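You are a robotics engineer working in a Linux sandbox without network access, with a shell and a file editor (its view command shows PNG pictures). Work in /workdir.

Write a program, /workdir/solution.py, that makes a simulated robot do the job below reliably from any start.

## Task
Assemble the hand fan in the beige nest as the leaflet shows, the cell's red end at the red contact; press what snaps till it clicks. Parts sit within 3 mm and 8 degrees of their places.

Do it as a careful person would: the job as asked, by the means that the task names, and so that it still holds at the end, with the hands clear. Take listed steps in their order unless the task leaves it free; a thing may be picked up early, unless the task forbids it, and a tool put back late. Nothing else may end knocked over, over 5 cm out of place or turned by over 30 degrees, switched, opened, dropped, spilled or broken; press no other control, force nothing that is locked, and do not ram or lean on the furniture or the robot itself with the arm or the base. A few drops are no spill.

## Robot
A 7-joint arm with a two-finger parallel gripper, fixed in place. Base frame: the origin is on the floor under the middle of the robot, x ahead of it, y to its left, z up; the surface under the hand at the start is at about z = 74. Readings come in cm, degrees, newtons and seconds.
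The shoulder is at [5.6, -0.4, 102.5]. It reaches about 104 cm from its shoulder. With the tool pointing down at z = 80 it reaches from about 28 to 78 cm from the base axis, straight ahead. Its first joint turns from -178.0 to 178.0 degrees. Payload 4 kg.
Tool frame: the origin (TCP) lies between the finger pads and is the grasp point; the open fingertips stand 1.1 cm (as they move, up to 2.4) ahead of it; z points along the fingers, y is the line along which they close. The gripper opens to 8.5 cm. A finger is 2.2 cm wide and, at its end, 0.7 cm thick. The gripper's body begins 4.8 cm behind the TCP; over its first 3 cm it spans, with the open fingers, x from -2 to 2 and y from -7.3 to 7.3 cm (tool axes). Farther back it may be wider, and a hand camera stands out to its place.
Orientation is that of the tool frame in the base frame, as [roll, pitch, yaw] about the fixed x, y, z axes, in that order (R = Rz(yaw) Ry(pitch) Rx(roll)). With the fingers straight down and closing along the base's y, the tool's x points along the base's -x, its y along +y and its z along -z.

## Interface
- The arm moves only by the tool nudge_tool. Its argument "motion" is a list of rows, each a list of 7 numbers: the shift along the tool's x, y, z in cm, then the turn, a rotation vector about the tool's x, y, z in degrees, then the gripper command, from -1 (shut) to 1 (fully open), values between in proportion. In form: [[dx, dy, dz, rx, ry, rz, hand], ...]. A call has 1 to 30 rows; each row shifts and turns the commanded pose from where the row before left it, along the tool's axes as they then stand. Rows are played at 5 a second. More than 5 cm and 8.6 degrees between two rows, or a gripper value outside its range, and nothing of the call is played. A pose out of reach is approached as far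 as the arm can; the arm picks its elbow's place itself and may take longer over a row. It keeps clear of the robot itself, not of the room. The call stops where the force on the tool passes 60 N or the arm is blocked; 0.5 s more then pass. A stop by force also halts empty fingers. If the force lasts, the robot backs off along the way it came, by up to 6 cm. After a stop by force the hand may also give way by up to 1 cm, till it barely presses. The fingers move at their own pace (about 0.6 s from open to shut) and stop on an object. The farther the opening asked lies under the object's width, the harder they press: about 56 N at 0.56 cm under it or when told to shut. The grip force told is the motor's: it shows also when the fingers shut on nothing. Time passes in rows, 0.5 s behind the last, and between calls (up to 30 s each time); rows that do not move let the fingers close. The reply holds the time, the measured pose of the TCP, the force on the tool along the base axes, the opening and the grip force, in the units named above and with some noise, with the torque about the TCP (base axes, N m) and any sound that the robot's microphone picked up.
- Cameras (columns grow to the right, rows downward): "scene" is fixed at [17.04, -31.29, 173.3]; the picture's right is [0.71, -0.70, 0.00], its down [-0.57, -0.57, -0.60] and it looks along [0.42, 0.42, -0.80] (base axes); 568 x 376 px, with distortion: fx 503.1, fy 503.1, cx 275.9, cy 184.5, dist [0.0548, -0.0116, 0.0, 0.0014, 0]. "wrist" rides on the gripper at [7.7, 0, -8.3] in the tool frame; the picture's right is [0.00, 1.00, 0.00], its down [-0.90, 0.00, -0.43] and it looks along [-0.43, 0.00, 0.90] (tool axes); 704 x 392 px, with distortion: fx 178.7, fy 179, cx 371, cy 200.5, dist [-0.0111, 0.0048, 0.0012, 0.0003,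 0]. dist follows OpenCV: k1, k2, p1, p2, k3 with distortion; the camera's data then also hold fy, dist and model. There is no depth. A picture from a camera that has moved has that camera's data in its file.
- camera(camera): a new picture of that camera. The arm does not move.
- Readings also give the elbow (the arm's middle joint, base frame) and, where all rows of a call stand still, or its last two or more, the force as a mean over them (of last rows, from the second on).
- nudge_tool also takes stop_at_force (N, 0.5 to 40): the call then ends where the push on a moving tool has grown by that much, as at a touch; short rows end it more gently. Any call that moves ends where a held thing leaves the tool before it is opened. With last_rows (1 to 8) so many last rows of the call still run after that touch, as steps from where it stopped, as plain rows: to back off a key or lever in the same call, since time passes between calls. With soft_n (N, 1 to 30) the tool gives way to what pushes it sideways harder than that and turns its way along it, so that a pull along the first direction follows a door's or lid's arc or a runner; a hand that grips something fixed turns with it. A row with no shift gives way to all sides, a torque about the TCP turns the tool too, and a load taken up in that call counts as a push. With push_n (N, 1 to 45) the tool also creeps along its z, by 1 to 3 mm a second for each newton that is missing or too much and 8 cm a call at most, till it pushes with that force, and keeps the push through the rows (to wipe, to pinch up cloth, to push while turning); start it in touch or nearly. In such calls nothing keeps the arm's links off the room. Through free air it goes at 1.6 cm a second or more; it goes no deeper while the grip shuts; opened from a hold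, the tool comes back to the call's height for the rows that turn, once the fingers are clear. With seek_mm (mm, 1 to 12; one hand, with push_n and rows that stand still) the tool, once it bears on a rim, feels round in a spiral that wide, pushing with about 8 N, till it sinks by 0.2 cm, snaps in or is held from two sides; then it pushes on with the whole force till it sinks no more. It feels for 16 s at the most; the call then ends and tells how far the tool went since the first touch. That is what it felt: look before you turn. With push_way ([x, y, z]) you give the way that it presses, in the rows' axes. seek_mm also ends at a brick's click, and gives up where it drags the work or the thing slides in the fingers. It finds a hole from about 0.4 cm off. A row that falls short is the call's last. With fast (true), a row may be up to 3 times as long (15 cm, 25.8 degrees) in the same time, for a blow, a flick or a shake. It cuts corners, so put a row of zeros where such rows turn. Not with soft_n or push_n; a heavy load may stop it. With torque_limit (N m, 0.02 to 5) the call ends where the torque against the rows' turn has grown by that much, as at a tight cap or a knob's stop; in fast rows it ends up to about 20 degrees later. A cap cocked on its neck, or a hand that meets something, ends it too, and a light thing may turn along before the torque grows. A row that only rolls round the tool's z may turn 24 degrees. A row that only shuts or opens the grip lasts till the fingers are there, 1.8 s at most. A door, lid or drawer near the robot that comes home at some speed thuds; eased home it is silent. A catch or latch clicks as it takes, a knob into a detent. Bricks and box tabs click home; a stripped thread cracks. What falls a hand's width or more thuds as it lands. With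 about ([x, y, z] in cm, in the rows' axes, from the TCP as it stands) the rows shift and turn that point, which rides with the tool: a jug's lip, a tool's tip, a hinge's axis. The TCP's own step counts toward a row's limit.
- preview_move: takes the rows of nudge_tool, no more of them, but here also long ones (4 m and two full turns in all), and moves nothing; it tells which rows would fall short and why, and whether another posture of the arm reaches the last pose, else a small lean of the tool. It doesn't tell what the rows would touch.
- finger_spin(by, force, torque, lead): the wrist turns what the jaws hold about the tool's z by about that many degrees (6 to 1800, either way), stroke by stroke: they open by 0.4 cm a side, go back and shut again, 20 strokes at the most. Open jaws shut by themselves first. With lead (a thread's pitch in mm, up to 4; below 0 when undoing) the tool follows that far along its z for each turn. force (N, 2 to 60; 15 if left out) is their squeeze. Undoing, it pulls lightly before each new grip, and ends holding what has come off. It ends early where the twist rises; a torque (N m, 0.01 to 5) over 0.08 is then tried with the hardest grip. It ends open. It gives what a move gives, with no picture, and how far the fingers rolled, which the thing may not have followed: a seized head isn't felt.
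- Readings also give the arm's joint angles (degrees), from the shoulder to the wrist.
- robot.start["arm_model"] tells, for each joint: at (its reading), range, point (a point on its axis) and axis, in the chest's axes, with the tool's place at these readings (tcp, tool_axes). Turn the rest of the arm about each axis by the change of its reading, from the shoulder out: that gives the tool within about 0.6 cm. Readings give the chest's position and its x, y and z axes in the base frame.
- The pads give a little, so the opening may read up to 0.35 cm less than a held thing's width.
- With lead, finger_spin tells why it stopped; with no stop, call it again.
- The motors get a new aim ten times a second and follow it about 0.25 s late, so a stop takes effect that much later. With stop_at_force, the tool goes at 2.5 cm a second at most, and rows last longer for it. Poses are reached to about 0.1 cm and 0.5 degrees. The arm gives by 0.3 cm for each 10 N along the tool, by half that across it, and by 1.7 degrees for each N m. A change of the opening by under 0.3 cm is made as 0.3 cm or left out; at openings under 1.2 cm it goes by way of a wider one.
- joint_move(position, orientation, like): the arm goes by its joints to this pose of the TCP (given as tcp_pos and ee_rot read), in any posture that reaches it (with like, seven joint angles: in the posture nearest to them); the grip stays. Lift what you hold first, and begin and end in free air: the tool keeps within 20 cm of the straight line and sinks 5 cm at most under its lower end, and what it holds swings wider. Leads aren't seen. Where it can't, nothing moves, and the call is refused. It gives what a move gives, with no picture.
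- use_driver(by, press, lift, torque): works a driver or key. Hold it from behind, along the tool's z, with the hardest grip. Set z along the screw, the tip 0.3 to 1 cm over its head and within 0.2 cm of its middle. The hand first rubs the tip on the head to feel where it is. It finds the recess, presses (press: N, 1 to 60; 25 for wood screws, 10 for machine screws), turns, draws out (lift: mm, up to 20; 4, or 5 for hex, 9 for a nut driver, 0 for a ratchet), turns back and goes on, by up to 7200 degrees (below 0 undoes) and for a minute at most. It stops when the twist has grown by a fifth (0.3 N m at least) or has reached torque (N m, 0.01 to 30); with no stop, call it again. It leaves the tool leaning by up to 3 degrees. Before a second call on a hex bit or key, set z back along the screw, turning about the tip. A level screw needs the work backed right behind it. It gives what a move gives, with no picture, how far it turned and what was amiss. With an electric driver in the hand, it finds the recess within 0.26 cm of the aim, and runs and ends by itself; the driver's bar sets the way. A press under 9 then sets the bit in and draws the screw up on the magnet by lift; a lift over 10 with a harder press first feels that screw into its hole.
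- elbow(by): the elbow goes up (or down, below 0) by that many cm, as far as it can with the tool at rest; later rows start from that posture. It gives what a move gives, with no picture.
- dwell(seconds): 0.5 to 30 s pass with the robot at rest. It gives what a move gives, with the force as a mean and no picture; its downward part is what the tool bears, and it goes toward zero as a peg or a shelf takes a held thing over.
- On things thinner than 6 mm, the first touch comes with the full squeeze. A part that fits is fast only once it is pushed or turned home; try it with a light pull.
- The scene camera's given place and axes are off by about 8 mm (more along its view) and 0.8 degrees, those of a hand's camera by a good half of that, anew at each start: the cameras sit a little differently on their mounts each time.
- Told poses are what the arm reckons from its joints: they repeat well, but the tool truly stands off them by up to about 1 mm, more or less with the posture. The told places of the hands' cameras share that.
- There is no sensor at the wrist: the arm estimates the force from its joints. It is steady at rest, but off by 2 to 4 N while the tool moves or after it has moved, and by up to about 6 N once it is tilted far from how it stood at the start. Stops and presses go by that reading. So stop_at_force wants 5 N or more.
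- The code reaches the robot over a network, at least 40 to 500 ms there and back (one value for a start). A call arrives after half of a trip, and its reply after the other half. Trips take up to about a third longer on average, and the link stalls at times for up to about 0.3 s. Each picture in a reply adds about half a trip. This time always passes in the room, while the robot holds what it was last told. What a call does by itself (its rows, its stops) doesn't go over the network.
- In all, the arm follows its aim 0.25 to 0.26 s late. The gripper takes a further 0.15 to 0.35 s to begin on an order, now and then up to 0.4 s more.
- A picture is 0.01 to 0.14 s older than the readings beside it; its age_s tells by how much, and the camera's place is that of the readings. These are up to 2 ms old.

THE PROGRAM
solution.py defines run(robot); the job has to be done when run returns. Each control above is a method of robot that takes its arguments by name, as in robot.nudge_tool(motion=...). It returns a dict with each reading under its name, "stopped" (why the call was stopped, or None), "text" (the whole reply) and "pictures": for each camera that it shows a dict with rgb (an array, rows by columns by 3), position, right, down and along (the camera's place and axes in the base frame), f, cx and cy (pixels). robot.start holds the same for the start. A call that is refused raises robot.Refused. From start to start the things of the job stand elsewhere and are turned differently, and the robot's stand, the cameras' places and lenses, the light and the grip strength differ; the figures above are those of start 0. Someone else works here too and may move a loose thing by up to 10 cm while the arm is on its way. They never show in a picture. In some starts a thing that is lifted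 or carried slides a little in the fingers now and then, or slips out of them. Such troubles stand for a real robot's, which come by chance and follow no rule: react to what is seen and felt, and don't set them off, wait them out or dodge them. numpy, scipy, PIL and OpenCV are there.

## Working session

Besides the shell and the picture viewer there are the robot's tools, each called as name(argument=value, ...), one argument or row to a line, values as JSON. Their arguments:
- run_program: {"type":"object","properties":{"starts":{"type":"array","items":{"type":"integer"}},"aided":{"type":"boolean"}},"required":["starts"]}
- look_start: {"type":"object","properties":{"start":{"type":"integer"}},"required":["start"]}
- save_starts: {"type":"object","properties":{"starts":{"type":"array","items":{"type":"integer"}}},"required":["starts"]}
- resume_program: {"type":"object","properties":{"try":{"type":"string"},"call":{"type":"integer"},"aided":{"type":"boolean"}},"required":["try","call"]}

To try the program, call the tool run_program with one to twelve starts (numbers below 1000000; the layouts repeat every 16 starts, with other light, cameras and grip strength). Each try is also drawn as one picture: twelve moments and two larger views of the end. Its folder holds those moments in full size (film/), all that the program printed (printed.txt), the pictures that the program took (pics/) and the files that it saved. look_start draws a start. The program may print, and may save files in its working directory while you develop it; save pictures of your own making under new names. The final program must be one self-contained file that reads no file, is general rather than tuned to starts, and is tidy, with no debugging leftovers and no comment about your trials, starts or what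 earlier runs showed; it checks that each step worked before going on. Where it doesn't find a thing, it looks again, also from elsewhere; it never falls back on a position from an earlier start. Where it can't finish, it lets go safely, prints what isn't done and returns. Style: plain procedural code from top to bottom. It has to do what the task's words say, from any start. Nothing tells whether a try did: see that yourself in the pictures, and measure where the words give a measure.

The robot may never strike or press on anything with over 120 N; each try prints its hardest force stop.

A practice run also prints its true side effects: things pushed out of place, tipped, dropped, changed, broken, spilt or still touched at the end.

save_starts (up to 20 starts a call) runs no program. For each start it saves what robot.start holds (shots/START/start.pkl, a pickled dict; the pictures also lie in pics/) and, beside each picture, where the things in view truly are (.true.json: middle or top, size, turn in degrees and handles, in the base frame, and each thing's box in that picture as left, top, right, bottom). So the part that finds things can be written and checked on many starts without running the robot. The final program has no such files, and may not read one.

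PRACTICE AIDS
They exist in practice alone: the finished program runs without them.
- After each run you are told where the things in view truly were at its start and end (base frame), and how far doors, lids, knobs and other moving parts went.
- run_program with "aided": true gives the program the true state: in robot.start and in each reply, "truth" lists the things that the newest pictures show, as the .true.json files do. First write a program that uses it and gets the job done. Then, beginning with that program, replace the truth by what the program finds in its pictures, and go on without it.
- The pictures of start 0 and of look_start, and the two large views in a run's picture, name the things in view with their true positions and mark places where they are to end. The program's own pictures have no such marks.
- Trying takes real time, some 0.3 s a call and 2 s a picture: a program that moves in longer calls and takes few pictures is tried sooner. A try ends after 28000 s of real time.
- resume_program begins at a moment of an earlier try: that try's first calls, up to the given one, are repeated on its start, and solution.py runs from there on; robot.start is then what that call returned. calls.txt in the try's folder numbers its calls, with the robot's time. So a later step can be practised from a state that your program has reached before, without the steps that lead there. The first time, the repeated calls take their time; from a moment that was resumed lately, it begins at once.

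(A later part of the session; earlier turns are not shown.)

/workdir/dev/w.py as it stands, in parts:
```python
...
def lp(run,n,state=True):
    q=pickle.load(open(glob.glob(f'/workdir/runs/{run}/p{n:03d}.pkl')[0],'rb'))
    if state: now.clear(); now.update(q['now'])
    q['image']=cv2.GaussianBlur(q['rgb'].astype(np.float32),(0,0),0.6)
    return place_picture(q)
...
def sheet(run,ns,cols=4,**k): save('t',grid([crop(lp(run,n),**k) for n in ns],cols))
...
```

```bash
cd /workdir && cat src/e_find.py src/f_plan.py
```

```text
# ---------------------------------------------------------------- finding things

def colour_maps(picture):
    """For each named colour, how well each pixel agrees with it."""
    if "colours" not in picture:
        pixels = picture["image"][picture["clear"] > 0][::7]
        blue = pixels[(pixels[:, 2] > 1.2 * pixels[:, 0]) & (pixels[:, 2] > 1.08 * pixels[:, 1]) & (pixels[:, 1] > pixels[:, 0])]
        if len(blue) > 500:
            now["table colour"] = np.median(blue, axis=0)
        red, green, blue = np.moveaxis(np.log((picture["image"] + 12) / (now["table colour"] + 12)), 2, 0)
        tints = (red - green, blue - green, (red + green + blue) / 3)
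        maps = []
        for colour in COLOURS.values():
            distance = sum(((tints[k] - colour[k]) / colour[k + 3]) ** 2 for k in range(3))
            maps.append(np.round(255 / (1 + (distance / 7) ** 2)).astype(np.uint8))
        picture["colours"] = np.stack(maps)
    return picture["colours"]


def agreement(picture, points, colours):
    """How well the picture shows these colours at these points, and whether it shows the points at all."""
    rows, columns = picture["clear"].shape
    pixels = np.clip(np.round(project(picture, points)), 0, (columns - 1, rows - 1)).astype(int)
    u, v = pixels[..., 0], pixels[..., 1]
    return colour_maps(picture)[colours, v, u] / 255, picture["clear"][v, u] > 0


def spots_of(shape, rest):
    """A lying part's spots, with bare table all round: places, normals and colours in the frame of the table."""
    spots = shape["spots"]
    places, normals, colours = apply(rest, spots[:, :3]), spots[:, 3:6] @ rest[:3, :3].T, spots[:, 6].astype(int)
    if 0 in colours:
        return places, normals, colours
    hull = cv2.convexHull(apply(rest, shape["edges"][:, :3])[:, :2].astype(np.float32))[:, 0]
    rim = np.vstack([data for _, data in loop(hull, 0, 0.1)])
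    rim = rim[np.linspace(0, len(rim) - 1, 14, endpoint=False).astype(int)]
    halo = rim[:, :3] + (0.45 + 0.06 * norm(hull).max()) * np.cross(rim[:, 3:], UP)
    return np.vstack([places, halo]), np.vstack([normals, np.tile(UP, (len(halo), 1))]), np.r_[colours, [0] * len(halo)]


def likeness(values, seen, colours):
    """One figure from the spots' agreements: every colour has to be there."""
    values = np.where(seen, values, 0.4)
    own = [values[..., colours == colour].mean(axis=-1) for colour in set(colours) - {0}]
    return np.prod(own, axis=0) ** (1 / len(own)) * (0.15 + 0.85 * values[..., colours == 0].mean(axis=-1))


def guesses(shape, rest, period, picture, middle, span, level=TABLE):
    """The likeliest frames on the table for a part that lies one way, by colours alone."""
    places, normals, colours = spots_of(shape, rest)
    places, colours = places[normals[:, 2] > 0.45], colours[normals[:, 2] > 0.45]
    size = norm(places[:, :2] - places[0, :2]).max()
    step = 0.2 if size < 4 else 0.45
    steps = np.arange(-span, span, step)
    anchors = np.dstack(np.meshgrid(middle[0] + steps, middle[1] + steps, level + places[0, 2])).reshape(-1, 3)
    values, seen = agreement(picture, anchors, colours[0])
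    anchors = anchors[seen & (values > 0.35)]
    anchors = anchors[unit(picture["pose"][:3, 3] - anchors)[:, 2] > 0.55]
    anchors = anchors[~hidden(now["screens"], picture["pose"][:3, 3], anchors)]
    if not len(anchors):
        return []
    yaws = np.arange(0, period or 1, np.clip(50 / size, 3, 15))
    scores = np.array([likeness(*agreement(picture, anchors[:, None] + apply(flat(0, 0, 0, yaw), places - places[0]), colours), colours)
                       for yaw in yaws])
    best, found = scores.max(axis=0), []
    while len(found) < 3 and best.max() > 0.3:
        index = best.argmax()
        found.append(flat(*anchors[index], yaws[scores[:, index].argmax()]) @ pose(-places[0]))
        best[norm(anchors - anchors[index]) < max(1.2, 0.4 * size)] = 0
    return found


def sighting(shape, rest, period, frame, picture):
    """Fit a guess to the picture's edges, and rate what comes of it."""
    place, share = fit(shape, frame @ rest, [picture], (0.4, 0.4, 0, 0, 0, 10 if period else 0), (3, 2, 1.5, 1.2))
    frame = place @ inverse(rest)
    places, normals, colours = spots_of(shape, rest)
    eye = apply(inverse(frame), picture["pose"][:3, 3])
    shown = ~hidden(shape["solids"], apply(inverse(rest), eye), apply(inverse(rest), places + 0.05 * normals))
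    shown &= np.sum(normals * unit(eye - places), axis=1) > 0.45
    if set(colours[shown]) <= {0} or 0 not in colours[shown]:
        return {"place": place, "rest": rest, "quality": 0}
    values, seen = agreement(picture, apply(frame, places[shown]), colours[shown])
    return {"place": place, "rest": rest, "quality": likeness(values, seen, colours[shown]) * share}


def sightings(part, picture, middle, span):
    return [sighting(part["shape"], rest, period, frame, picture)
            for rest, period in part["rests"] for frame in guesses(part["shape"], rest, period, picture, middle, span)]


def bulk(shape, place, margin=0.0):
    """The upright convex body that holds a thing, as rows of planes."""
    points = apply(place, shape["edges"][:, :3])
    normals = np.array([direction(heading(place[:3, 0]) + angle) for angle in range(0, 360, 15)] + [UP])
    return np.c_[normals, (points @ normals.T).max(axis=0) + margin]


def distance(planes, points):
    """About how far points lie outside a convex body; below 0 inside it."""
    return (points @ planes[:, :3].T - planes[:, 3]).max(axis=-1)


def middle_of(name, place):
    edges = PARTS[name]["shape"]["edges"][:, :3]
    return apply(place, (edges.min(axis=0) + edges.max(axis=0)) / 2)


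def well_seen(picture, points):
    eye = picture["pose"][:3, 3]
    return (in_view(picture, points) & ~hidden(now["screens"], eye, points) & (unit(eye - points)[:, 2] > 0.7)).mean() > 0.85


def update(picture, span=40):
    """Bring the map of the loose parts up to date with a picture."""
    candidates = []
    for name in now["loose"]:
        old = now["things"].get(name)
        if old:
            if well_seen(picture, apply(old["place"], PARTS[name]["shape"]["edges"][::5, :3])):
                old["quality"] *= 0.7
            candidates.append((0.8 * old["quality"], name, {**old, "fresh": False}))
        for seen in sightings(PARTS[name], picture, picture["pose"][:2, 3], span):
            if seen["quality"] > 0.25:
                candidates.append((seen["quality"], name, {**seen, "fresh": True}))
    now["things"] = things = {}
    for _, name, seen in sorted(candidates, key=lambda candidate: -candidate[0]):
        seen["bulk"], seen["middle"] = bulk(PARTS[name]["shape"], seen["place"]), middle_of(name, seen["place"])
        clash = any(distance(one["bulk"][:-1], other["middle"]) < -0.1
                    for thing in things.values() for one, other in ((thing, seen), (seen, thing)))
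        if name not in things and not clash:
            things[name] = seen


def find_screw(picture, point, span):
    """Where the picture shows the dark socket of a screw near a point, if it does."""
    steps = np.arange(-span - 0.8, span + 0.8, 1 / 30)
    places = point + np.dstack(np.meshgrid(steps, steps, 0.0))
    if unit(picture["pose"][:3, 3] - point)[2] < 0.6 or not in_view(picture, places[12:-12:10, 12:-12:10]).all():
        return None
    patch = sample(picture["image"][..., 0], project(picture, places), cv2.INTER_CUBIC)
    darkness = cv2.GaussianBlur(patch, (0, 0), 9) - cv2.GaussianBlur(patch, (0, 0), 3.6)
    inner = darkness[24:-24, 24:-24]
    row, column = np.add(np.unravel_index(inner.argmax(), inner.shape), 24)
    if darkness[row, column] < 8:
        return None
    peak = [np.clip((a - c) / (2 * (a + c - 2 * b) - 1e-6), -1, 1) / 30
            for a, b, c in (darkness[row, column - 1:column + 2], darkness[row - 1:row + 2, column])]
    return project(picture, places[row, column] + (*peak, 0))


def calibrate(pictures):
    """Work out how the camera truly sits on the hand, from the nest's screws. Tells whether they agree."""
    readings = np.array([picture["reading"] for picture in pictures])
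    told = np.array([picture["told"] for picture in pictures])
    matrix = np.vstack([np.c_[reading[:3, :3], np.eye(3)[:, :2]] for reading in readings])
    offsets = np.linalg.lstsq(matrix, (told - readings)[:, :3, 3].ravel(), rcond=None)[0]
    now["mount"] = pose(offsets[:3], Rotation.from_matrix((inverse(readings) @ told)[:, :3, :3]).mean().as_rotvec(degrees=True))
    now["bias"] = np.r_[offsets[3:], 0]
    values = np.r_[np.zeros(6), now["nest"][:2, 3], heading(now["nest"][:3, 0])]

    def seen_screws(values):
        views = [{**picture, "pose": picture["told"] @ pose(values[:3], values[3:6])} for picture in pictures]
        return views, apply(flat(*values[6:8], TABLE, values[8]), SCREWS)

    def misses(values):
        views, screws = seen_screws(values)
        return np.concatenate([project(views[k], screws[n]) - pixel for k, n, pixel in found])

    for span in (1.3, 0.5, 0.3):
        views, screws = seen_screws(values)
        found = [(k, n, find_screw(view, screw, span)) for k, view in enumerate(views) for n, screw in enumerate(screws)]
        found = [entry for entry in found if entry[2] is not None]
        if len(found) < 14:
            return False
        values = least_squares(misses, values, loss="cauchy", f_scale=2 if span > 1 else 0.3).x
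    now["correction"], now["nest"] = pose(values[:3], values[3:6]), flat(*values[6:8], TABLE, values[8])
    return np.median(np.abs(misses(values))) < 0.3


# ---------------------------------------------------------------- planning

def box_points(low, high, spacing):
    axes = [np.linspace(a, b, int(np.ceil((b - a) / spacing)) + 1) for a, b in zip(low, high)]
    return np.stack(np.meshgrid(*axes), axis=-1).reshape(-1, 3)


def hand_points(opening):
    """Points all over the fingertips, and over the rest of the hand with its camera and wrist."""
    half, tip = opening / 2, tip_length(opening)
    pad = box_points((-1.1, half, tip - 1.6), (1.1, half + 0.7, tip), 0.4)
    finger = np.vstack([box_points((-1.1, half, tip - 3.7), (1.1, half + 1.3, tip - 1.9), 0.8),
                        box_points((-1.4, half, -7.5), (1.4, half + 3.1, tip - 3.9), 1.2),
                        box_points((-2, 0, -9.5), (2, max(6, half + 3.1), -5.5), 1.5)])
    wrist = [(*point, z) for z in range(-8, -36, -3) for point in ring(4 if z > -12 else 5, 12)]
    camera = box_points((4, -3, -11), (9.7, 3, -7.6), 1.5)
    return np.vstack([pad, pad * (1, -1, 1)]), np.vstack([finger, finger * (1, -1, 1), wrist, camera])


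def obstacles(but=None):
    return now["fixtures"] + [thing["bulk"] for name, thing in now["things"].items() if name != but]


def clearance(tool, opening, bodies):
    """The room between the hand and the things around it; the fingertips need less of it than the rest."""
    tips, rest = (apply(tool, points) for points in hand_points(opening))
    room = rest[:, 2].min() - TABLE - 0.4
    for planes in bodies:
        if distance(planes, tool[:3, 3]) < 30:
            room = min(room, distance(planes, tips).min(), distance(planes, rest).min() - 0.4)
    return room


def reachable(tool):
    """Whether the arm takes this pose with room to spare in its joints."""
    wrist = tool[:3, 3] - 31 * tool[:3, 2] - SHOULDER
    if not 30 < norm(wrist) < 71.3 or norm(wrist[:2]) < 20:
        return False
    sag = np.arccos((31.43 ** 2 + norm(wrist) ** 2 - 42.08 ** 2) / (2 * 31.43 * norm(wrist)))
    slope = np.arcsin(wrist[2] / norm(wrist)) - sag
    forearm = np.cos(slope) * direction(heading(wrist)) + np.sin(slope) * UP
    twist = wrap(yaw_and_lean(tool)[0] - bearing(tool[:3, 3]))
    return forearm @ tool[:3, 2] > np.cos(np.radians(108)) and abs(twist) < 150


def raised(tool, height):
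    return pose(height * UP) @ tool


def top_of_all(start, end, breadth):
    """The height of the tallest thing near the way between two points, the leaflet apart."""
    points = np.linspace(start, end, 30)
    return max([TABLE] + [planes[-1, 3] for planes in obstacles()[1:] if distance(planes[:-1], points).min() < breadth])


def lowest(tool):
    """The height of the lowest point of the hand and of what it holds."""
    points = list(hand_points(now["width"]))
    if now.get("held"):
        points.append(apply(now["held"]["pose"], PARTS[now["held"]["name"]]["shape"]["edges"][:, :3]))
    return apply(tool, np.vstack(points))[:, 2].min()


def travel(target):
    """Go to a pose: up, across above everything on the way and round the leaflet, and down."""
    start = now["tool"]
    ends = [start, target]
    if norm(start[:2, 3] - target[:2, 3]) > 12:
        limit = now["leaflet"][0, 3] - 12 if "leaflet" in now else 100
        ends[1:1] = [pose((limit - end[0, 3], 0, 0)) @ end for end in ends if end[0, 3] > limit]
    held = now.get("held")
    breadth = 4 + (norm(apply(held["pose"], PARTS[held["name"]]["shape"]["edges"][:, :3])).max() if held else 3)
    level = max(top_of_all(a[:3, 3], b[:3, 3], breadth) for a, b in zip(ends, ends[1:])) + 1.2
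    way = [raised(end, max(0, level - lowest(end))) for end in ends]
    arrived = move(*way, target)
    if arrived and lowest(target) > TABLE + 2.5:
        raise_elbow()
    return arrived


def grasp_pose(frame, grip, yaw, pitch=0.0, roll=0.0, slide=0.0):
    """The tool's pose for a grip. Pitched, it takes the part with the lower corner of its pads."""
    _, x, width, height = grip
    ahead = direction(yaw)
    tool = hand((0, 0, 0), yaw, (pitch * ahead + roll * np.cross(UP, ahead))[:2])
    tip = tip_length(width)
    corners = apply(tool, [(a, b * (width / 2 + 0.7), tip) for a in (-1.1, 1.1) for b in (-1, 1)])
    corner = np.clip(abs(pitch) / 40, 0, 1)
    touch = apply(tool, (-0.8 * corner * np.sign(pitch), 0, tip - 0.3))
    point = apply(frame, (x, 0, 0)) + slide * ahead - touch
    point[2] = frame[2, 3] + max(0.2, height - 0.2 * corner - 0.5 * width * np.sin(np.radians(abs(roll)))) - corners[:, 2].min()
    return pose(point) @ tool


def grips_of(name, rest):
    """The grips for a part as it lies, and whether it is round where they take it."""
    if rest is UPRIGHT:
        return PARTS[name]["grips"], PARTS[name]["period"] in (0, 72)
    return [(0, 0, 2 * rest[2, 3], 0.2)], False


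def plan_grasp(name, thing):
    """The best free way to take a part. It is "final" if the part can be fitted from that grip."""
    frame = thing["place"] @ inverse(thing["rest"])
    grips, is_round = grips_of(name, thing["rest"])
    ahead, choices = bearing(frame[:3, 3]), []
    for number, grip in enumerate(grips):
        for yaw in (ahead + np.arange(-135, 136, 15) if is_round else heading(frame[:3, 0]) + grip[0] + np.array([0, 180])):
            for pitch in (0, 8, -8, 15, -15, 22, -22, 30, 37, 44, 51, 57):
                for roll in (0, 6, -6, 12, -12):
                    for slide in (0, 0.5, -0.5, 0.9, -0.9, 1.3, -1.3):
                        final = not (number or pitch or roll) and abs(slide) < 0.6 and thing["rest"] is UPRIGHT
                        cost = 30 * (not final) + abs(pitch) + 4 * abs(roll) + 40 * abs(slide) + 0.1 * abs(wrap(yaw - ahead))
                        choices.append((cost, final, grip, yaw, pitch, roll, slide))
    bodies, best = obstacles(but=name), None
    for cost, final, grip, yaw, pitch, roll, slide in sorted(choices, key=lambda choice: choice[0]):
        if best and cost > best["cost"]:
            break
        tool = grasp_pose(frame, grip, yaw, pitch, roll, slide)
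        if abs(slide) < 0.9 + 0.3 * np.ptp(apply(inverse(tool) @ thing["place"], PARTS[name]["shape"]["edges"][:, :3])[:, 0]) and reachable(tool) and reachable(raised(tool, 7)):
            for gap in (1.2, 0.6):
                room = clearance(tool, grip[2] + gap, bodies)
                total = cost + 10 * (gap < 1) + 300 * max(0, 0.3 - room)
                if not best or total < best["cost"]:
                    best = {"cost": total, "tool": tool, "width": grip[2], "opening": grip[2] + gap, "final": final, "room": room}
                if room > 0.3:
                    break
    return best
```

```bash
cd /workdir && cat src/g_work.py dev/hooks.py dev/e3.py dev/w.py; ls runs; cat runs/012_start22/log.txt | head -80
```

```text
# ---------------------------------------------------------------- looking round

def camera_over(point, yaw, lean, distance, aside=0.2):
    """The tool's pose from which the camera sees a point at that distance, a little above the picture's middle."""
    tool = hand((0, 0, 0), yaw, lean * direction(yaw)[:2])
    camera = tool @ now["mount"]
    return pose(point - apply(camera, distance * unit(np.array([0, -aside, 1])))) @ tool


def overview(stations):
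    """Pictures from high above the table; a station is a bearing, a distance from the shoulder and a lean."""
    pictures = []
    for angle, radius, lean in stations:
        point = SHOULDER + radius * direction(angle)
        move(hand((*point[:2], TABLE + 19), angle, lean * direction(angle)[:2]))
        raise_elbow()
        pictures.append(snap())
    return pictures


def best_sighting(thing, pictures, middle, span):
    found = [seen for picture in pictures for seen in sightings(thing, picture, middle, span)]
    return max(found, key=lambda seen: seen["quality"], default={"quality": 0})


def survey():
    side = 1 if now["tool"][1, 3] > 0 else -1
    stations = [(38, 38, 20), (38, 60, 25), (30, 72, 35), (0, 60, 25), (-38, 64, 28), (-38, 38, 20), (0, 36, 15)]
    pictures = overview(stations[::side])
    leaflet = best_sighting(LEAFLET, pictures, (80, 5), 30)
    now["leaflet"] = leaflet["place"]
    now["screens"] = joined([(LEAFLET["shape"], now["leaflet"])])["solids"]
    now["nest"] = best_sighting(NEST, pictures, (55, 5), 25)["place"]
    views = []
    for yaw, lean, far in ((0, 30, 17), (0, -5, 17), (80, 10, 24), (140, 0, 20), (-80, 10, 24), (-140, 0, 20)):
        move(camera_over(now["nest"][:3, 3] + PLATE * UP, yaw, lean, far))
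        raise_elbow()
        views.append(snap())
    ok = calibrate(views)
    note(now["reply"])
    for picture in pictures + views:
        place_picture(picture)
    shares = [fit(NEST["shape"], now["nest"] @ flat(0, 0, 0, turn), views, (0.01, 0.01, 0, 0, 0, 0), (1.2,))[1] for turn in (0, 180)]
    now["nest"] = now["nest"] @ flat(0, 0, 0, 180 * np.argmax(shares))
    now["leaflet"] = fit(LEAFLET["shape"], now["leaflet"], pictures + views, (1, 1, 0, 0, 0, 2), (6, 4, 3, 2))[0]
    now["screens"] = joined([(LEAFLET["shape"], now["leaflet"])])["solids"]
    blocks = [(model(block(rectangle(length + 0.4, width + 0.4, x, y), 0, PLATE + 1.3)), now["nest"]) for x, y, length, width in NEST_BLOCKS]
    now["fixtures"] = now["screens"] + [bulk(model(block(rectangle(27.7, 13.5), 0, PLATE)), now["nest"])] + [bulk(*piece) for piece in blocks]
    for picture in pictures + views[:2]:
        update(picture)
    log("survey", ok, shares, now["nest"][:3, 3], heading(now["nest"][:3, 0]), {k: round(v["quality"], 2) for k, v in now["things"].items()})


# ---------------------------------------------------------------- taking and laying down

LEVEL = (0.3, 0.3, 0, 0, 0, 5)


def slack_for(name, shift, turn, lift=0.0):
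    return shift, shift, lift, 0, 0, turn if PARTS[name]["period"] else 0


def locate(name):
    """Hover over a part until a fresh picture shows it where it was thought to be; gives the planned grasp."""
    for _ in range(4):
        thing = now["things"][name]
        grasp = plan_grasp(name, thing)
        log("plan", name, grasp["final"], round(grasp["room"], 2), yaw_and_lean(grasp["tool"]))
        now["opening"] = grasp["opening"]
        back = direction(yaw_and_lean(grasp["tool"])[0])
        travel(pose(7 * UP - 2 * back) @ grasp["tool"])
        update(snap(), 20)
        seen = now["things"][name]
        log("seen", name, seen["fresh"], round(seen["quality"], 2), seen["middle"], seen["middle"] - thing["middle"])
        if seen["fresh"] and seen["quality"] > 0.4 and norm(seen["middle"] - thing["middle"]) < 1.5:
            return plan_grasp(name, seen)


def take(name, grasp):
    """Close the fingers on a part and measure how it sits in them."""
    shape, thing = PARTS[name]["shape"], now["things"][name]
    now["opening"] = grasp["opening"]
    move(raised(grasp["tool"], 7), raised(grasp["tool"], 3))
    reply = play(route([grasp["tool"]], 1), stop_at_force=8)
    log("down", reply["stopped"], (inverse(grasp["tool"]) @ now["tool"])[:3, 3], turn_of(inverse(grasp["tool"]) @ now["tool"]))
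    set_opening(grasp["width"] - 0.5)
    picture = snap()
    place, share = fit(shape, thing["place"], [picture], (0.2, 0.2, 0, 0, 0, 3 * (thing["rest"] is not UPRIGHT or PARTS[name]["period"] > 0)))
    now["held"] = {"name": name, "pose": inverse(picture["tool"]) @ place, "width": now["width"], "rest": thing["rest"]}
    log("gripped", now["width"], now["reply"]["grip_force"], round(share, 2), place[:3, 3] - thing["place"][:3, 3], now["held"]["pose"][:3, 3], turn_of(inverse(thing["place"]) @ place))
    del now["things"][name]


def assembly():
    return joined([(PARTS[name]["shape"], place) for name, place in now["fitted"].items()])


def seat_pose(name):
    """The tool's pose in which the held part is in its seat."""
    part, held = PARTS[name], now["held"]["pose"]
    seat = now["housing"] @ part["seat"]
    if part["period"] in (0, 72):
        turn = heading(seat[:3, 0]) + 180 - heading((seat @ inverse(held))[:3, 0])
    else:
        turn = min(range(0, 360, part["period"]), key=lambda turn: abs(wrap(heading((seat @ flat(0, 0, 0, turn) @ inverse(held))[:3, 0]) - heading(seat[:3, 0]) - 180)))
    return seat @ flat(0, 0, 0, turn) @ inverse(held)


def measure(name):
    """From one picture: how the held part sits in the fingers, and where the housing is."""
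    picture, shape, held = snap(), PARTS[name]["shape"], now["held"]
    expected = picture["tool"] @ held["pose"]
    place, share = fit(shape, expected, [picture], slack_for(name, 0.1, 2), (3, 2, 1.5, 1.2))
    log("  held", round(share, 2), place[:3, 3] - expected[:3, 3], turn_of(place @ inverse(expected))[2].round(2))
    held["pose"] = inverse(picture["tool"]) @ place
    if now["fitted"]:
        old = now["housing"]
        now["housing"], share = fit(assembly(), old, [picture], (0.05, 0.05, 0, 0, 0, 0.3), (2, 1.5, 1.2), [(shape["solids"], place)])
        log("  base", round(share, 2), (inverse(old) @ now["housing"])[:3, 3], turn_of(inverse(old) @ now["housing"])[2].round(2))
    return inverse(now["housing"] @ PARTS[name]["seat"]) @ place


def shift(vector, stride=4.5, **options):
    """Move the tool by a vector from where it was last sent."""
    count = int(np.ceil(norm(np.array(vector)) / stride)) or 1
    return play([pose(np.multiply(vector, k / count)) @ now["tool"] for k in range(count + 1)], **options)


# ---- dev hooks
import pickle as _pk, time as _time
np.set_printoptions(precision=3, suppress=True, linewidth=170)
_dev = {"n": 0, "truth": {}}
_snap = snap
class _Spy:
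    def __init__(s, r): s.r = r; s.start = r.start; s.Refused = r.Refused; s.keep(r.start)
    def keep(s, o):
        for t in o.get("truth") or []: _dev["truth"][t["name"]] = t
        if "wrist" in (o.get("pictures") or {}): _dev["rgb"] = o["pictures"]["wrist"]["rgb"]
    def __getattr__(s, k):
        def f(**kw):
            o = getattr(s.r, k)(**kw); s.keep(o); _dev["calls"] = _dev.get("calls", 0) + 1
            if k != "camera":
                with open("replies.txt", "a") as h: h.write(f"#{_dev['calls']} {k} { {a: (b if a != 'motion' else len(b)) for a, b in kw.items()} }\n{o['text']}\n")
            return o
        return f
def snap():
    p = _snap(); _dev["n"] += 1; p["n"] = _dev["n"]
    q = {k: v for k, v in p.items() if k not in ("image", "clear")}; q["rgb"] = _dev["rgb"]; q["truth"] = dict(_dev["truth"])
    q["now"] = {k: v for k, v in now.items() if k not in ("robot", "reply", "survey")}; q["call"] = _dev["calls"]
    _pk.dump(q, open(f"p{_dev['n']:03d}.pkl", "wb"))
    return p
def log(*a):
    with open("log.txt", "a") as h: print(f"[c{_dev.get('calls', 0)} p{_dev['n']}]", *a, file=h)
_wake = wake
def wake(robot): _wake(_Spy(robot))
def state(tag):
    r = now["reply"]; h = now.get("held")
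    extra = [l for l in r["text"].split("\n") if l.split(":")[0] not in ("time_s","tcp_pos","ee_rot","contact_force","ft_torque","gripper_width","grip_force","joint angles","elbow","chest position","chest axes") and not l.startswith("joints allow")]
    p = (inverse(now["housing"]) @ now["tool"] @ h["pose"])[:3, 3] if h else now["tool"][:3, 3]
    log("   ", tag, p, "F", r["contact_force"], "w", r["gripper_width"], r["stopped"], extra)
def inspect(name):
    pics = []
    c = apply(now["housing"] @ PARTS[name]["seat"], (0, 0, 1))
    yaw = yaw_and_lean(now["tool"])[0]
    for dy, lean in ((0, 22), (-70 * np.sign(yaw), -10)):
        travel(camera_over(c, yaw + dy, lean, 16)); pics.append(snap())
    return pics
def lay(name):
    h = now["held"]; place = now["tool"] @ h["pose"]; frame = place @ inverse(h["rest"])
    best = None
    for x in range(42, 62, 2):
        for y in range(-44, 45, 2):
            room = min(distance(b[:-1], np.array([x, y, 75.])) for b in obstacles())
            sc = min(room, 10) - 0.02 * norm(np.array([x, y]) - place[:2, 3]) - 0.05 * abs(norm(np.array([x - 5.6, y])) - 52)
            if not best or sc > best[0]: best = (sc, x, y)
    target = pose((best[1] - frame[0, 3], best[2] - frame[1, 3], TABLE - frame[2, 3])) @ now["tool"]
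    travel(raised(target, 1)); play(route([raised(target, -0.3)], 0.3), stop_at_force=6); state("laid")
    place = now["tool"] @ h["pose"]; place[2, 3] = TABLE + h["rest"][2, 3]
    set_opening(h["width"] + 1.2); shift(4 * UP); now["held"] = None
    now["things"][name] = {"place": place, "rest": h["rest"], "quality": 0.8, "bulk": bulk(PARTS[name]["shape"], place), "middle": middle_of(name, place)}
def put(name, forces=(8, 15, 25, 35, 45)):
    part = PARTS[name]
    while True:
        grasp = locate(name); take(name, grasp)
        if grasp["final"]: break
        lay(name)
    travel(raised(seat_pose(name), part["drop"] + 0.5))
    for k in range(3):
        e = measure(name); log("  err", e[:3, 3], turn_of(e)[2].round(2))
        if k == 2 or (k and norm(e[:2, 3]) < 0.04): break
        move(raised(seat_pose(name), part["drop"] + 0.2))
    shift(-(part["drop"] + 0.6) * UP, 0.25, stop_at_force=6); state("touch")
    e = measure(name); log("  err", e[:3, 3])
    for f in forces:
        play([], rest=6, push_n=f); state(f"push{f}")
    snap()
    shift(0.03 * (forces[-1] - 5) * UP if forces else 0 * UP); state("eased")
    set_opening(now["held"]["width"] + 0.6); state("opened")
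    rough = inverse(now["housing"]) @ now["tool"] @ now["held"]["pose"]
    now["held"] = None; shift(4 * UP); now["loose"].remove(name)
    pics = inspect(name)
    if name == "housing":
        now["housing"], share = fit(part["shape"], now["housing"], pics, (.2, .2, .1, 0, 0, 1)); now["fitted"][name] = np.eye(4)
        log("housing in nest", share, (inverse(now["nest"]) @ now["housing"])[:3, 3], turn_of(inverse(now["nest"]) @ now["housing"]))
        now["fixtures"].append(bulk(part["shape"], now["housing"], 1.0))
    else:
        start = flat(*part["seat"][:2, 3], rough[2, 3], heading(rough[:3, 0]))
        now["housing"], s0 = fit(assembly(), now["housing"], pics, (.1, .1, 0, 0, 0, .5), (2, 1.5, 1.2), [(part["shape"]["solids"], now["housing"] @ start)])
        place, share = fit(part["shape"], now["housing"] @ start, pics, (.2, .2, .3, 3, 3, 3 if part["period"] else 0), others=[(assembly()["solids"], now["housing"])])
        now["fitted"][name] = inverse(now["housing"]) @ place
        log("SEATED", name, round(s0, 2), round(share, 2), now["fitted"][name][:3, 3], turn_of(now["fitted"][name]))
def run(robot):
    wake(robot); survey()
    now["housing"] = now["nest"] @ HOUSING_IN_NEST
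    put("housing", (8,))
    for name in ("motor", "rotor", "board", "port", "black contact", "red contact", "cell", "cover"): put(name)
"""offline helpers on top of src"""
import sys,os,glob,pickle,time; sys.path.insert(0,'/workdir/dev')
from u import save,grid,NAMES
for _f in sorted(glob.glob('/workdir/src/*.py')): exec(compile(open(_f).read(),_f,'exec'))
np.set_printoptions(precision=3,suppress=True,linewidth=170)
def lp(run,n,state=True):
    q=pickle.load(open(glob.glob(f'/workdir/runs/{run}/p{n:03d}.pkl')[0],'rb'))
    if state: now.clear(); now.update(q['now'])
    q['image']=cv2.GaussianBlur(q['rgb'].astype(np.float32),(0,0),0.6)
    return place_picture(q)
def masked(p):
    im=p['rgb'].copy(); c=cv2.findContours(p['clear'],cv2.RETR_LIST,1)[0]; cv2.drawContours(im,c,-1,(0,255,0),1); return im
def survey_set(s):
    x=pickle.load(open('/workdir/dev/cals.pkl','rb'))[s]; P=[lp(f'01?_start{s}',n) for n in range(1,13)]
    now['correction']=pose(x[:3],x[3:6]); return [place_picture(p) for p in P],flat(x[6],x[7],74,x[8]),P[-1]['truth']
def crop(p,c=(371,215),w=150,k=3):
    im=p['rgb'][max(0,c[1]-w*2//3):c[1]+w*2//3,c[0]-w:c[0]+w]; im=cv2.resize(im,None,fx=k,fy=k,interpolation=cv2.INTER_CUBIC); cv2.putText(im,f"p{p['n']} c{p['call']}",(5,20),0,.6,(255,255,0),2); return im
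def sheet(run,ns,cols=4,**k): save('t',grid([crop(lp(run,n),**k) for n in ns],cols))
def show(pic,shape,place,size=400,others=(),box=None,text=''):
    pts,px,nm=visible_edges(shape,place,pic,others)
    if len(px)==0: return np.zeros((size,size,3),np.uint8)
    lo,hi=px.min(0),px.max(0); c=(lo+hi)/2; w=(hi-lo).max()*1.2+10
    if box is not None: c=project(pic,apply(place,box[0])); w=box[1]
    k=size/w; M=np.array([[k,0,size/2-k*c[0]],[0,k,size/2-k*c[1]]])
    im=cv2.warpAffine(np.ascontiguousarray(pic['rgb']),M,(size,size),flags=cv2.INTER_CUBIC); im=(255*(im/255)**.75).astype(np.uint8)
    off,st=find_edges(pic,px,nm,1.2)
    for p,o,s in zip(px,off,st):
        q=M@[*p,1]; cv2.circle(im,(int(round(q[0]*16)),int(round(q[1]*16))),18,(0,255,0) if abs(o)<0.8 and s>6 else (255,0,0),-1,cv2.LINE_AA,4)
    cv2.putText(im,f"p{pic.get('n')} {text}",(4,16),0,.5,(255,255,0),1); return im
002_start1
003_start1
004_start1
005_start1
006_start1
007_start6
007_start7
008_start7
009_start0
009_start10
010_start16
010_start17
010_start18
010_start19
010_start20
010_start21
010_start22
010_start23
011_start24
011_start25
011_start26
011_start27
011_start28
011_start29
011_start30
011_start31
012_start22
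[c30 p13] survey True [np.float64(0.6389207807118255), np.float64(0.3623063683304647)] [53.9    5.931 74.   ] -89.73531241281624 {'cap': np.float64(0.8), 'red contact': np.float64(0.76), 'key': np.float64(0.8), 'cover': np.float64(0.79), 'black contact': np.float64(0.77), 'grille': np.float64(0.73), 'knob': np.float64(0.72), 'board': np.float64(0.71), 'rotor': np.float64(0.7), 'motor': np.float64(0.67), 'housing': np.float64(0.63), 'port': np.float64(0.38), 'cell': np.float64(0.36)}
[c30 p13] plan housing True 1.95 (np.float64(-54.4574766731829), array([-0., -0.]))
[c32 p14] seen housing True 0.56 [37.839 24.354 75.725] [-0.229 -0.174  0.   ]
[c34 p14] down None [-0.01  -0.046 -0.057] [-0.1   -0.2   -0.087]
[c36 p15] gripped 4.0 30.5 0.65 [0.023 0.01  0.   ] [6.315 0.047 2.477] [ 0.     0.    -0.334]
[c39 p16]   held 0.63 [ 0.002 -0.01   0.   ] 0.01
[c39 p16]   err [-0.048  0.004  1.776] 0.31
[c41 p17]   held 0.6 [-0.001 -0.     0.   ] -0.04
[c41 p17]   err [ 0.068 -0.001  1.647] -0.25
[c43 p18]   held 0.64 [ 0.    -0.001  0.   ] 0.05
[c43 p18]   err [-0.035  0.062  1.613] -0.17
[c44 p18]     touch [0.024 0.028 0.045] F [-0.3, 0.4, 1.7] w 4.0 stopped in row 8: the force on the tool changed by as much as was asked; the commanded pose now lies on the row's line, as far along as the tool got ["stopped in row 8: the force on the tool changed by as much as was asked; the commanded pose now lies on the row's line, as far along as the tool got"]
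[c45 p19]   held 0.72 [ 0.012 -0.01   0.   ] 0.01
[c45 p19]   err [0.057 0.011 0.062]
[c46 p19]     push8 [0.035 0.07  0.035] F [-1.6, -0.5, 9.0] w 4.0 None ['mean force: [-2.11, -0.54, 6.93]']
[c48 p20]     eased [0.035 0.076 0.034] F [-1.5, -1.0, 6.7] w 4.0 None []
[c49 p20]     opened [0.035 0.062 0.024] F [-0.1, 1.2, 0.4] w 4.6 None ['mean force: [0.0, 1.25, 0.46]']
[c54 p22] housing in nest 0.7493472584856397 [-6.933  0.029  1.176] [0.   0.   0.66]
[c54 p22] plan motor True 2.3 (np.float64(35.824580081199336), array([ 0., -0.]))
[c56 p23] seen motor True 0.53 [60.581 39.423 75.16 ] [ 0.098 -0.196  0.   ]
[c58 p23] down None [-0.07   0.004  0.026] [-0.2    0.1   -0.058]
[c60 p24] gripped 2.4 25.3 0.64 [-0.128 -0.171  0.   ] [-0.137  0.065  3.044] [0. 0. 0.]
[c62 p25]   held 0.58 [-0. -0.  0.] 0.0
[c62 p25]   base 0.75 [-0.02   0.026  0.   ] 0.0
[c62 p25]   err [-0.043 -0.093  1.25 ] 144.28
[c64 p26]   held 0.61 [0.003 0.005 0.   ] 0.0
[c64 p26]   base 0.68 [0.011 0.006 0.   ] -0.0
[c64 p26]   err [0.02  0.014 0.728] 144.25
[c65 p26]     touch [0.093 0.016 0.32 ] F [0.4, 0.3, 2.1] w 2.4 stopped in row 5: the force on the tool changed by as much as was asked; the commanded pose now lies on the row's line, as far along as the tool got ["stopped in row 5: the force on the tool changed by as much as was asked; the commanded pose now lies on the row's line, as far along as the tool got"]
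[c66 p27]   held 0.69 [-0.003 -0.024  0.   ] 0.0
[c66 p27]   base 0.63 [-0.015 -0.007  0.   ] -0.0
[c66 p27]   err [ 0.145 -0.008  0.063]
[c67 p27]     push8 [0.132 0.045 0.311] F [-0.6, -1.8, 7.4] w 2.4 None ['mean force: [-0.55, -1.85, 7.05]']
[c68 p27]     push15 [0.132 0.065 0.291] F [-3.6, -3.1, 16.6] w 2.4 None ['mean force: [-2.76, -2.75, 14.38]']
[c69 p27]     push25 [0.107 0.096 0.18 ] F [-5.9, -2.4, 25.4] w 2.4 None ['mean force: [-5.57, -2.41, 23.3]']
[c70 p27]     push35 [0.107 0.096 0.17 ] F [-8.9, -3.2, 35.1] w 2.4 None ['mean force: [-8.71, -3.11, 33.87]']
[c71 p27]     push45 [0.107 0.106 0.16 ] F [-11.8, -3.9, 44.2] w 2.4 None ['mean force: [-11.77, -4.01, 43.79]']
[c73 p28]     eased [0.097 0.076 0.17 ] F [-5.6, -1.8, 24.3] w 2.4 None []
[c74 p28]     opened [0.082 0.096 0.16 ] F [0.3, 0.0, 0.8] w 2.96 None ['mean force: [0.16, 0.09, 1.35]']
[c79 p30] SEATED motor 0.66 0.81 [0.04  0.    0.421] [ -5.788   0.888 144.087]
[c79 p30] plan rotor True 2.74 (np.float64(23.07088248545289), array([ 0., -0.]))
[c81 p31] seen rotor True 0.95 [63.334 24.607 75.016] [-0.128 -0.106  0.   ]
[c83 p31] down None [ 0.075 -0.025 -0.012] [ 0.     0.2   -0.272]
[c85 p32] gripped 2.4 25.7 0.82 [ 0.013 -0.008  0.   ] [-0.091  0.053  3.487] [0.   0.   0.08]
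[c87 p33]   held 0.79 [0.005 0.017 0.   ] -0.18
[c87 p33]   base 0.47 [-0.001  0.024  0.   ] -0.14
[c87 p33]   err [-0.096 -0.088  1.809] -144.1
[c89 p34]   held 0.81 [0. 0. 0.] 0.04
[c89 p34]   base 0.5 [-0.023 -0.001  0.   ] -0.32
[c89 p34]   err [ 0.048 -0.003  1.53 ] -143.77
[c91 p35]   held 0.78 [0.001 0.003 0.   ] -0.04
[c91 p35]   base 0.52 [-0.02   0.009  0.   ] -0.33
[c91 p35]   err [ 0.065 -0.008  1.54 ] -143.47
[c92 p35]     touch [ 0.01  -0.012  1.987] F [-0.3, 1.1, 0.9] w 2.4 stopped in row 9: the force on the tool changed by as much as was asked; the commanded pose now lies on the row's line, as far along as the tool got ["stopped in row 9: the force on the tool changed by as much as was asked; the commanded pose now lies on the row's line, as far along as the tool got"]
[c93 p36]   held 0.83 [-0.005 -0.012  0.   ] 0.03
[c93 p36]   base 0.53 [0.01  0.005 0.   ] 0.03
[c93 p36]   err [ 0.028 -0.053  0.181]
[c94 p36]     push8 [-0.028  0.101  1.957] F [0.1, 1.0, 7.1] w 2.4 None ['mean force: [-1.07, 0.41, 7.09]']
[c95 p36]     push15 [-0.058  0.141  1.937] F [-2.0, 0.5, 14.5] w 2.4 None ['mean force: [-1.77, 0.39, 13.81]']
[c96 p36]     push25 [-0.048  0.137  1.667] F [-3.8, -0.9, 24.8] w 2.4 None ['mean force: [-3.49, -0.75, 22.96]', 'heard: snap']
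[c97 p36]     push35 [-0.042  0.131  1.637] F [-6.5, -1.7, 34.2] w 2.4 None ['mean force: [-6.23, -1.64, 33.51]']
[c98 p36]     push45 [-0.042  0.081  1.557] F [-8.9, -1.9, 44.0] w 2.4 None ['mean force: [-8.95, -2.07, 43.34]', 'heard: snap']
[c100 p37]     eased [-0.032  0.071  1.557] F [-2.6, 0.7, 22.6] w 2.4 None []
[c101 p37]     opened [-0.008  0.038  1.557] F [0.5, 1.8, 1.0] w 3.04 None ['mean force: [0.64, 1.72, 1.14]']
[c106 p39] SEATED rotor 0.67 0.96 [0.004 0.028 1.734] [  -0.538   -0.137 -143.848]
[c106 p39] plan board True 1.98 (np.float64(-68.28587732248546), array([-0., -0.]))
[c109 p40] seen board True 0.74 [ 44.013 -36.133  74.927] [0.015 0.077 0.   ]
[c111 p40] down None [ 0.02  -0.028 -0.005] [-0.4    0.2    0.102]
[c113 p41] gripped 1.2 34.2 0.7 [-0.003  0.048  0.   ] [-0.05   0.01   2.857] [ 0.     0.    -1.446]
[c116 p42]   held 0.63 [ 0.022 -0.026  0.   ] 1.3
[c116 p42]   base 0.76 [-0.005  0.003  0.   ] -0.06
[c116 p42]   err [ 0.014 -0.215  1.165] 1.79
[c118 p43]   held 0.57 [0.006 0.006 0.   ] -0.37
[c118 p43]   base 0.75 [0.002 0.002 0.   ] -0.04
[c118 p43]   err [-0.014  0.025  0.674] -0.27
[c119 p43]     touch [7.125 0.041 0.917] F [0.9, 1.0, 1.6] w 1.2 stopped in row 5: the force on the tool changed by as much as was asked; the commanded pose now lies on the row's line, as far along as the tool got ["stopped in row 5: the force on the tool changed by as much as was asked; the commanded pose now lies on the row's line, as far along as the tool got"]
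[c120 p44]   held 0.57 [ 0.005 -0.009  0.   ] -0.12
[c120 p44]   base 0.74 [-0.015  0.05   0.   ] 0.02
[c120 p44]   err [ 0.027 -0.003  0.183]
[c121 p44]     push8 [ 7.154 -0.022  0.847] F [-1.2, 0.6, 8.3] w 1.2 None ['mean force: [-1.1, 0.72, 7.15]']
```

View /workdir/start0/pics/000_scene.png

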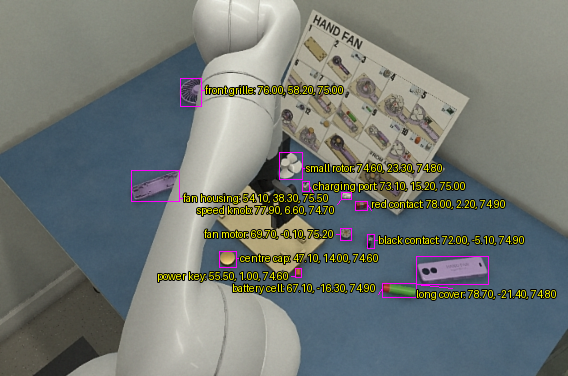

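```bash
cd /workdir && sed -n 80,110p runs/012_start22/log.txt | cut -c1-220; ls runs/012_start22 | head -20; sed -n 115,135p runs/012_start22/calls.txt | cut -c1-200; cat > /tmp/a.py <<'E'
exec(open('/workdir/dev/w.py').read())
sheet('012_start22',[22,30,39,42,43,44,45,46,47],3,w=110,k=3)
for n in (21,22,29,30,38,39,46,47):
    p=lp('012_start22',n)
    for k in ('fan housing','fan motor','small rotor','switch board','circuit board'):
        if k in p['truth']: 
            t=p['truth'][k]; print(n,k,{a:b for a,b in t.items() if a not in('name','box')})
print(p['truth'].keys())
E
python3 /tmp/a.py
```

```text
[c121 p44]     push8 [ 7.154 -0.022  0.847] F [-1.2, 0.6, 8.3] w 1.2 None ['mean force: [-1.1, 0.72, 7.15]']
[c122 p44]     push15 [7.149 0.008 0.797] F [-3.1, 0.3, 14.3] w 1.2 None ['mean force: [-3.12, 0.37, 13.8]']
[c123 p44]     push25 [ 7.164 -0.012  0.688] F [-6.8, -0.3, 25.5] w 1.2 None ['mean force: [-6.31, -0.26, 23.43]']
[c124 p44]     push35 [ 7.169 -0.007  0.678] F [-9.6, -0.8, 35.2] w 1.2 None ['mean force: [-9.25, -0.72, 33.84]']
[c125 p44]     push45 [ 7.168 -0.007  0.668] F [-13.5, -2.8, 45.6] w 1.2 None ['mean force: [-13.23, -2.52, 44.2]']
[c127 p45]     eased [ 7.158 -0.042  0.667] F [-6.9, -1.4, 21.0] w 1.2 None []
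[c128 p45]     opened [ 7.167 -0.207  0.667] F [-2.2, 0.3, 0.4] w 1.8 None ['mean force: [-1.49, 0.47, 0.57]']
[c134 p47] SEATED board 0.15 0.2 [7.154 0.109 1.043] [-0.6   -1.561 -0.251]
[c134 p47] plan port True 2.53 (np.float64(-27.527164060526534), array([-0., -0.]))
[c137 p48] seen port True 0.76 [ 51.187 -23.141  75.01 ] [ 0.088 -0.054  0.   ]
[c139 p48] down None [ 0.005 -0.056 -0.025] [0.1   0.2   0.085]
[c141 p49] gripped 1.6 25.5 0.81 [-0.056  0.053  0.   ] [-0.068  0.067  3.304] [ 0.     0.    -0.185]
[c143 p50]   held 0.77 [0.022 0.015 0.   ] 0.02
[c143 p50]   base 0.16 [0.011 0.011 0.   ] 0.09
[c143 p50]   err [-0.026 -0.023  1.513] -0.2
[c145 p51]   held 0.78 [ 0.016 -0.002  0.   ] -0.15
[c145 p51]   base 0.15 [-0.044 -0.01   0.   ] 0.05
[c145 p51]   err [ 0.12  -0.091  1.173] 0.11
[c147 p52]   held 0.74 [-0.002 -0.004  0.   ] -0.04
[c147 p52]   base 0.16 [ 0.007 -0.001  0.   ] 0.06
[c147 p52]   err [ 0.006 -0.025  1.212] 0.01
[c148 p52]     touch [17.947 -0.004  1.24 ] F [-1.1, 0.9, 0.5] w 1.6 stopped in row 4: the force on the tool changed by as much as was asked; the commanded pose now lies on the row's line, as far along as the tool got ["
[c149 p53]   held 0.78 [-0.006 -0.01   0.   ] 0.01
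[c149 p53]   base 0.16 [-0.079  0.006  0.   ] 0.01
[c149 p53]   err [ 0.095 -0.027  1.062]
[c150 p53]     push8 [18.043  0.033  1.24 ] F [-3.5, 1.0, 8.8] w 1.6 None ['mean force: [-2.97, 1.16, 7.22]']
[c151 p53]     push15 [17.982  0.068  1.13 ] F [-5.8, 1.6, 15.9] w 1.6 None ['mean force: [-4.61, 1.07, 13.54]']
[c152 p53]     push25 [17.977  0.161  0.99 ] F [-6.2, 1.9, 24.4] w 1.6 None ['mean force: [-6.25, 1.81, 23.31]']
[c153 p53]     push35 [17.967  0.218  0.851] F [-8.0, 1.1, 33.6] w 1.6 None ['mean force: [-8.55, 1.42, 32.94]']
[c154 p53]     push45 [18.118  0.403  0.432] F [-8.6, -0.6, 43.8] w 1.6 None ['mean force: [-9.12, -0.06, 41.09]']
[c156 p54]     eased [18.08   0.366  0.441] F [-1.7, -0.5, 22.7] w 1.6 None []
calls.txt
film
film.png
log.txt
p001.pkl
p002.pkl
p003.pkl
p004.pkl
p005.pkl
p006.pkl
p007.pkl
p008.pkl
p009.pkl
p010.pkl
p011.pkl
p012.pkl
p013.pkl
p014.pkl
p015.pkl
p016.pkl
115 185.5 s elbow
116 185.6 s camera
117 186.7 s nudge_tool
118 186.8 s camera
119 188.5 s nudge_tool
120 188.6 s camera
121 190.5 s nudge_tool
122 192.2 s nudge_tool
123 194.0 s nudge_tool
124 195.8 s nudge_tool
125 197.6 s nudge_tool
126 197.7 s camera
127 198.7 s nudge_tool
128 201.2 s nudge_tool
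129 202.1 s nudge_tool
130 203.9 s nudge_tool
131 205.6 s elbow
132 205.7 s camera
133 209.2 s nudge_tool
134 209.3 s camera
135 212.2 s nudge_tool
21 fan housing {'centre': [53.8, 5.9, 76.7], 'size': [24.0, 10.0, 3.0], 'yaw': -90.0, 'tilt': 0, 'foot_top_z': [75.2, 78.2]}
21 fan motor {'centre': [60.4, 39.5, 75.2], 'size': [2.4, 2.4, 2.3], 'yaw': 38.0, 'tilt': 0, 'foot_top_z': [74.0, 76.3]}
21 small rotor {'centre': [63.1, 24.7, 74.8], 'size': [8.0, 7.9, 1.7], 'yaw': 43.0, 'tilt': 0, 'foot_top_z': [74.0, 75.7]}
21 circuit board {'centre': [44.0, -36.0, 74.9], 'size': [3.2, 2.9, 1.8], 'yaw': 112.0, 'tilt': 0, 'foot_top_z': [74.0, 75.8]}
22 fan housing {'centre': [53.8, 5.9, 76.7], 'size': [24.0, 10.0, 3.0], 'yaw': -90.0, 'tilt': 0, 'foot_top_z': [75.2, 78.2]}
22 fan motor {'centre': [60.4, 39.5, 75.2], 'size': [2.4, 2.4, 2.3], 'yaw': 38.0, 'tilt': 0, 'foot_top_z': [74.0, 76.3]}
22 small rotor {'centre': [63.1, 24.7, 74.8], 'size': [8.0, 7.9, 1.7], 'yaw': 43.0, 'tilt': 0, 'foot_top_z': [74.0, 75.7]}
22 circuit board {'centre': [44.0, -36.0, 74.9], 'size': [3.2, 2.9, 1.8], 'yaw': 112.0, 'tilt': 0, 'foot_top_z': [74.0, 75.8]}
29 fan housing {'centre': [53.8, 5.9, 76.7], 'size': [24.0, 10.0, 3.0], 'yaw': -90.0, 'tilt': 0, 'foot_top_z': [75.2, 78.2]}
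29 fan motor {'centre': [53.8, 13.0, 76.7], 'size': [2.4, 2.4, 2.3], 'yaw': 95.0, 'tilt': 0, 'foot_top_z': [75.5, 77.8]}
29 small rotor {'centre': [63.1, 24.7, 74.8], 'size': [8.0, 7.9, 1.7], 'yaw': 43.0, 'tilt': 0, 'foot_top_z': [74.0, 75.7]}
29 circuit board {'centre': [44.0, -36.0, 74.9], 'size': [3.2, 2.9, 1.8], 'yaw': 112.0, 'tilt': 0, 'foot_top_z': [74.0, 75.8]}
30 fan housing {'centre': [53.8, 5.9, 76.7], 'size': [24.0, 10.0, 3.0], 'yaw': -90.0, 'tilt': 0, 'foot_top_z': [75.2, 78.2]}
30 fan motor {'centre': [53.8, 13.0, 76.7], 'size': [2.4, 2.4, 2.3], 'yaw': 95.0, 'tilt': 0, 'foot_top_z': [75.5, 77.8]}
30 small rotor {'centre': [63.1, 24.7, 74.8], 'size': [8.0, 7.9, 1.7], 'yaw': 43.0, 'tilt': 0, 'foot_top_z': [74.0, 75.7]}
30 circuit board {'centre': [44.0, -36.0, 74.9], 'size': [3.2, 2.9, 1.8], 'yaw': 112.0, 'tilt': 0, 'foot_top_z': [74.0, 75.8]}
38 fan housing {'centre': [53.8, 5.9, 76.7], 'size': [24.0, 10.0, 3.0], 'yaw': -90.0, 'tilt': 0, 'foot_top_z': [75.2, 78.2]}
38 fan motor {'centre': [53.8, 12.9, 76.6], 'size': [2.4, 2.4, 2.3], 'yaw': 95.0, 'tilt': 0, 'foot_top_z': [75.4, 77.7]}
38 small rotor {'centre': [53.7, 12.9, 77.8], 'size': [8.0, 7.9, 1.7], 'yaw': 110.0, 'tilt': 0, 'foot_top_z': [76.9, 78.6]}
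38 circuit board {'centre': [44.0, -36.0, 74.9], 'size': [3.2, 2.9, 1.8], 'yaw': 112.0, 'tilt': 0, 'foot_top_z': [74.0, 75.8]}
39 fan housing {'centre': [53.8, 5.9, 76.7], 'size': [24.0, 10.0, 3.0], 'yaw': -90.0, 'tilt': 0, 'foot_top_z': [75.2, 78.2]}
39 fan motor {'centre': [53.8, 12.9, 76.6], 'size': [2.4, 2.4, 2.3], 'yaw': 95.0, 'tilt': 0, 'foot_top_z': [75.4, 77.7]}
39 small rotor {'centre': [53.7, 12.9, 77.8], 'size': [8.0, 7.9, 1.7], 'yaw': 110.0, 'tilt': 0, 'foot_top_z': [76.9, 78.6]}
39 circuit board {'centre': [44.0, -36.0, 74.9], 'size': [3.2, 2.9, 1.8], 'yaw': 112.0, 'tilt': 0, 'foot_top_z': [74.0, 75.8]}
46 fan housing {'centre': [54.7, 0.4, 77.4], 'size': [24.0, 10.0, 3.0], 'yaw': -93.0, 'tilt': 3, 'foot_top_z': [75.1, 79.6]}
46 fan motor {'centre': [55.1, 7.4, 76.8], 'size': [2.4, 2.4, 2.3], 'yaw': 92.0, 'tilt': 3, 'foot_top_z': [75.6, 78.1]}
46 small rotor {'centre': [54.9, 7.4, 78.1], 'size': [8.0, 7.9, 1.7], 'yaw': 107.0, 'tilt': 3, 'foot_top_z': [77.0, 79.1]}
46 circuit board {'centre': [54.7, 0.3, 77.4], 'size': [3.2, 2.9, 1.8], 'yaw': -96.0, 'tilt': 3, 'foot_top_z': [76.4, 78.4]}
47 fan housing {'centre': [54.7, 0.4, 77.4], 'size': [24.0, 10.0, 3.0], 'yaw': -93.0, 'tilt': 3, 'foot_top_z': [75.1, 79.6]}
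47 fan motor {'centre': [55.1, 7.4, 76.8], 'size': [2.4, 2.4, 2.3], 'yaw': 92.0, 'tilt': 3, 'foot_top_z': [75.6, 78.1]}
47 small rotor {'centre': [54.9, 7.4, 78.1], 'size': [8.0, 7.9, 1.7], 'yaw': 107.0, 'tilt': 3, 'foot_top_z': [77.0, 79.1]}
47 circuit board {'centre': [54.7, 0.3, 77.4], 'size': [3.2, 2.9, 1.8], 'yaw': -96.0, 'tilt': 3, 'foot_top_z': [76.4, 78.4]}
dict_keys(['fan housing', 'circuit board', 'red contact', 'black contact', 'battery cell', 'charging port', 'fan motor', 'small rotor', 'front grille', 'centre cap', 'long cover', 'speed knob', 'power key', 'leaflet'])
```

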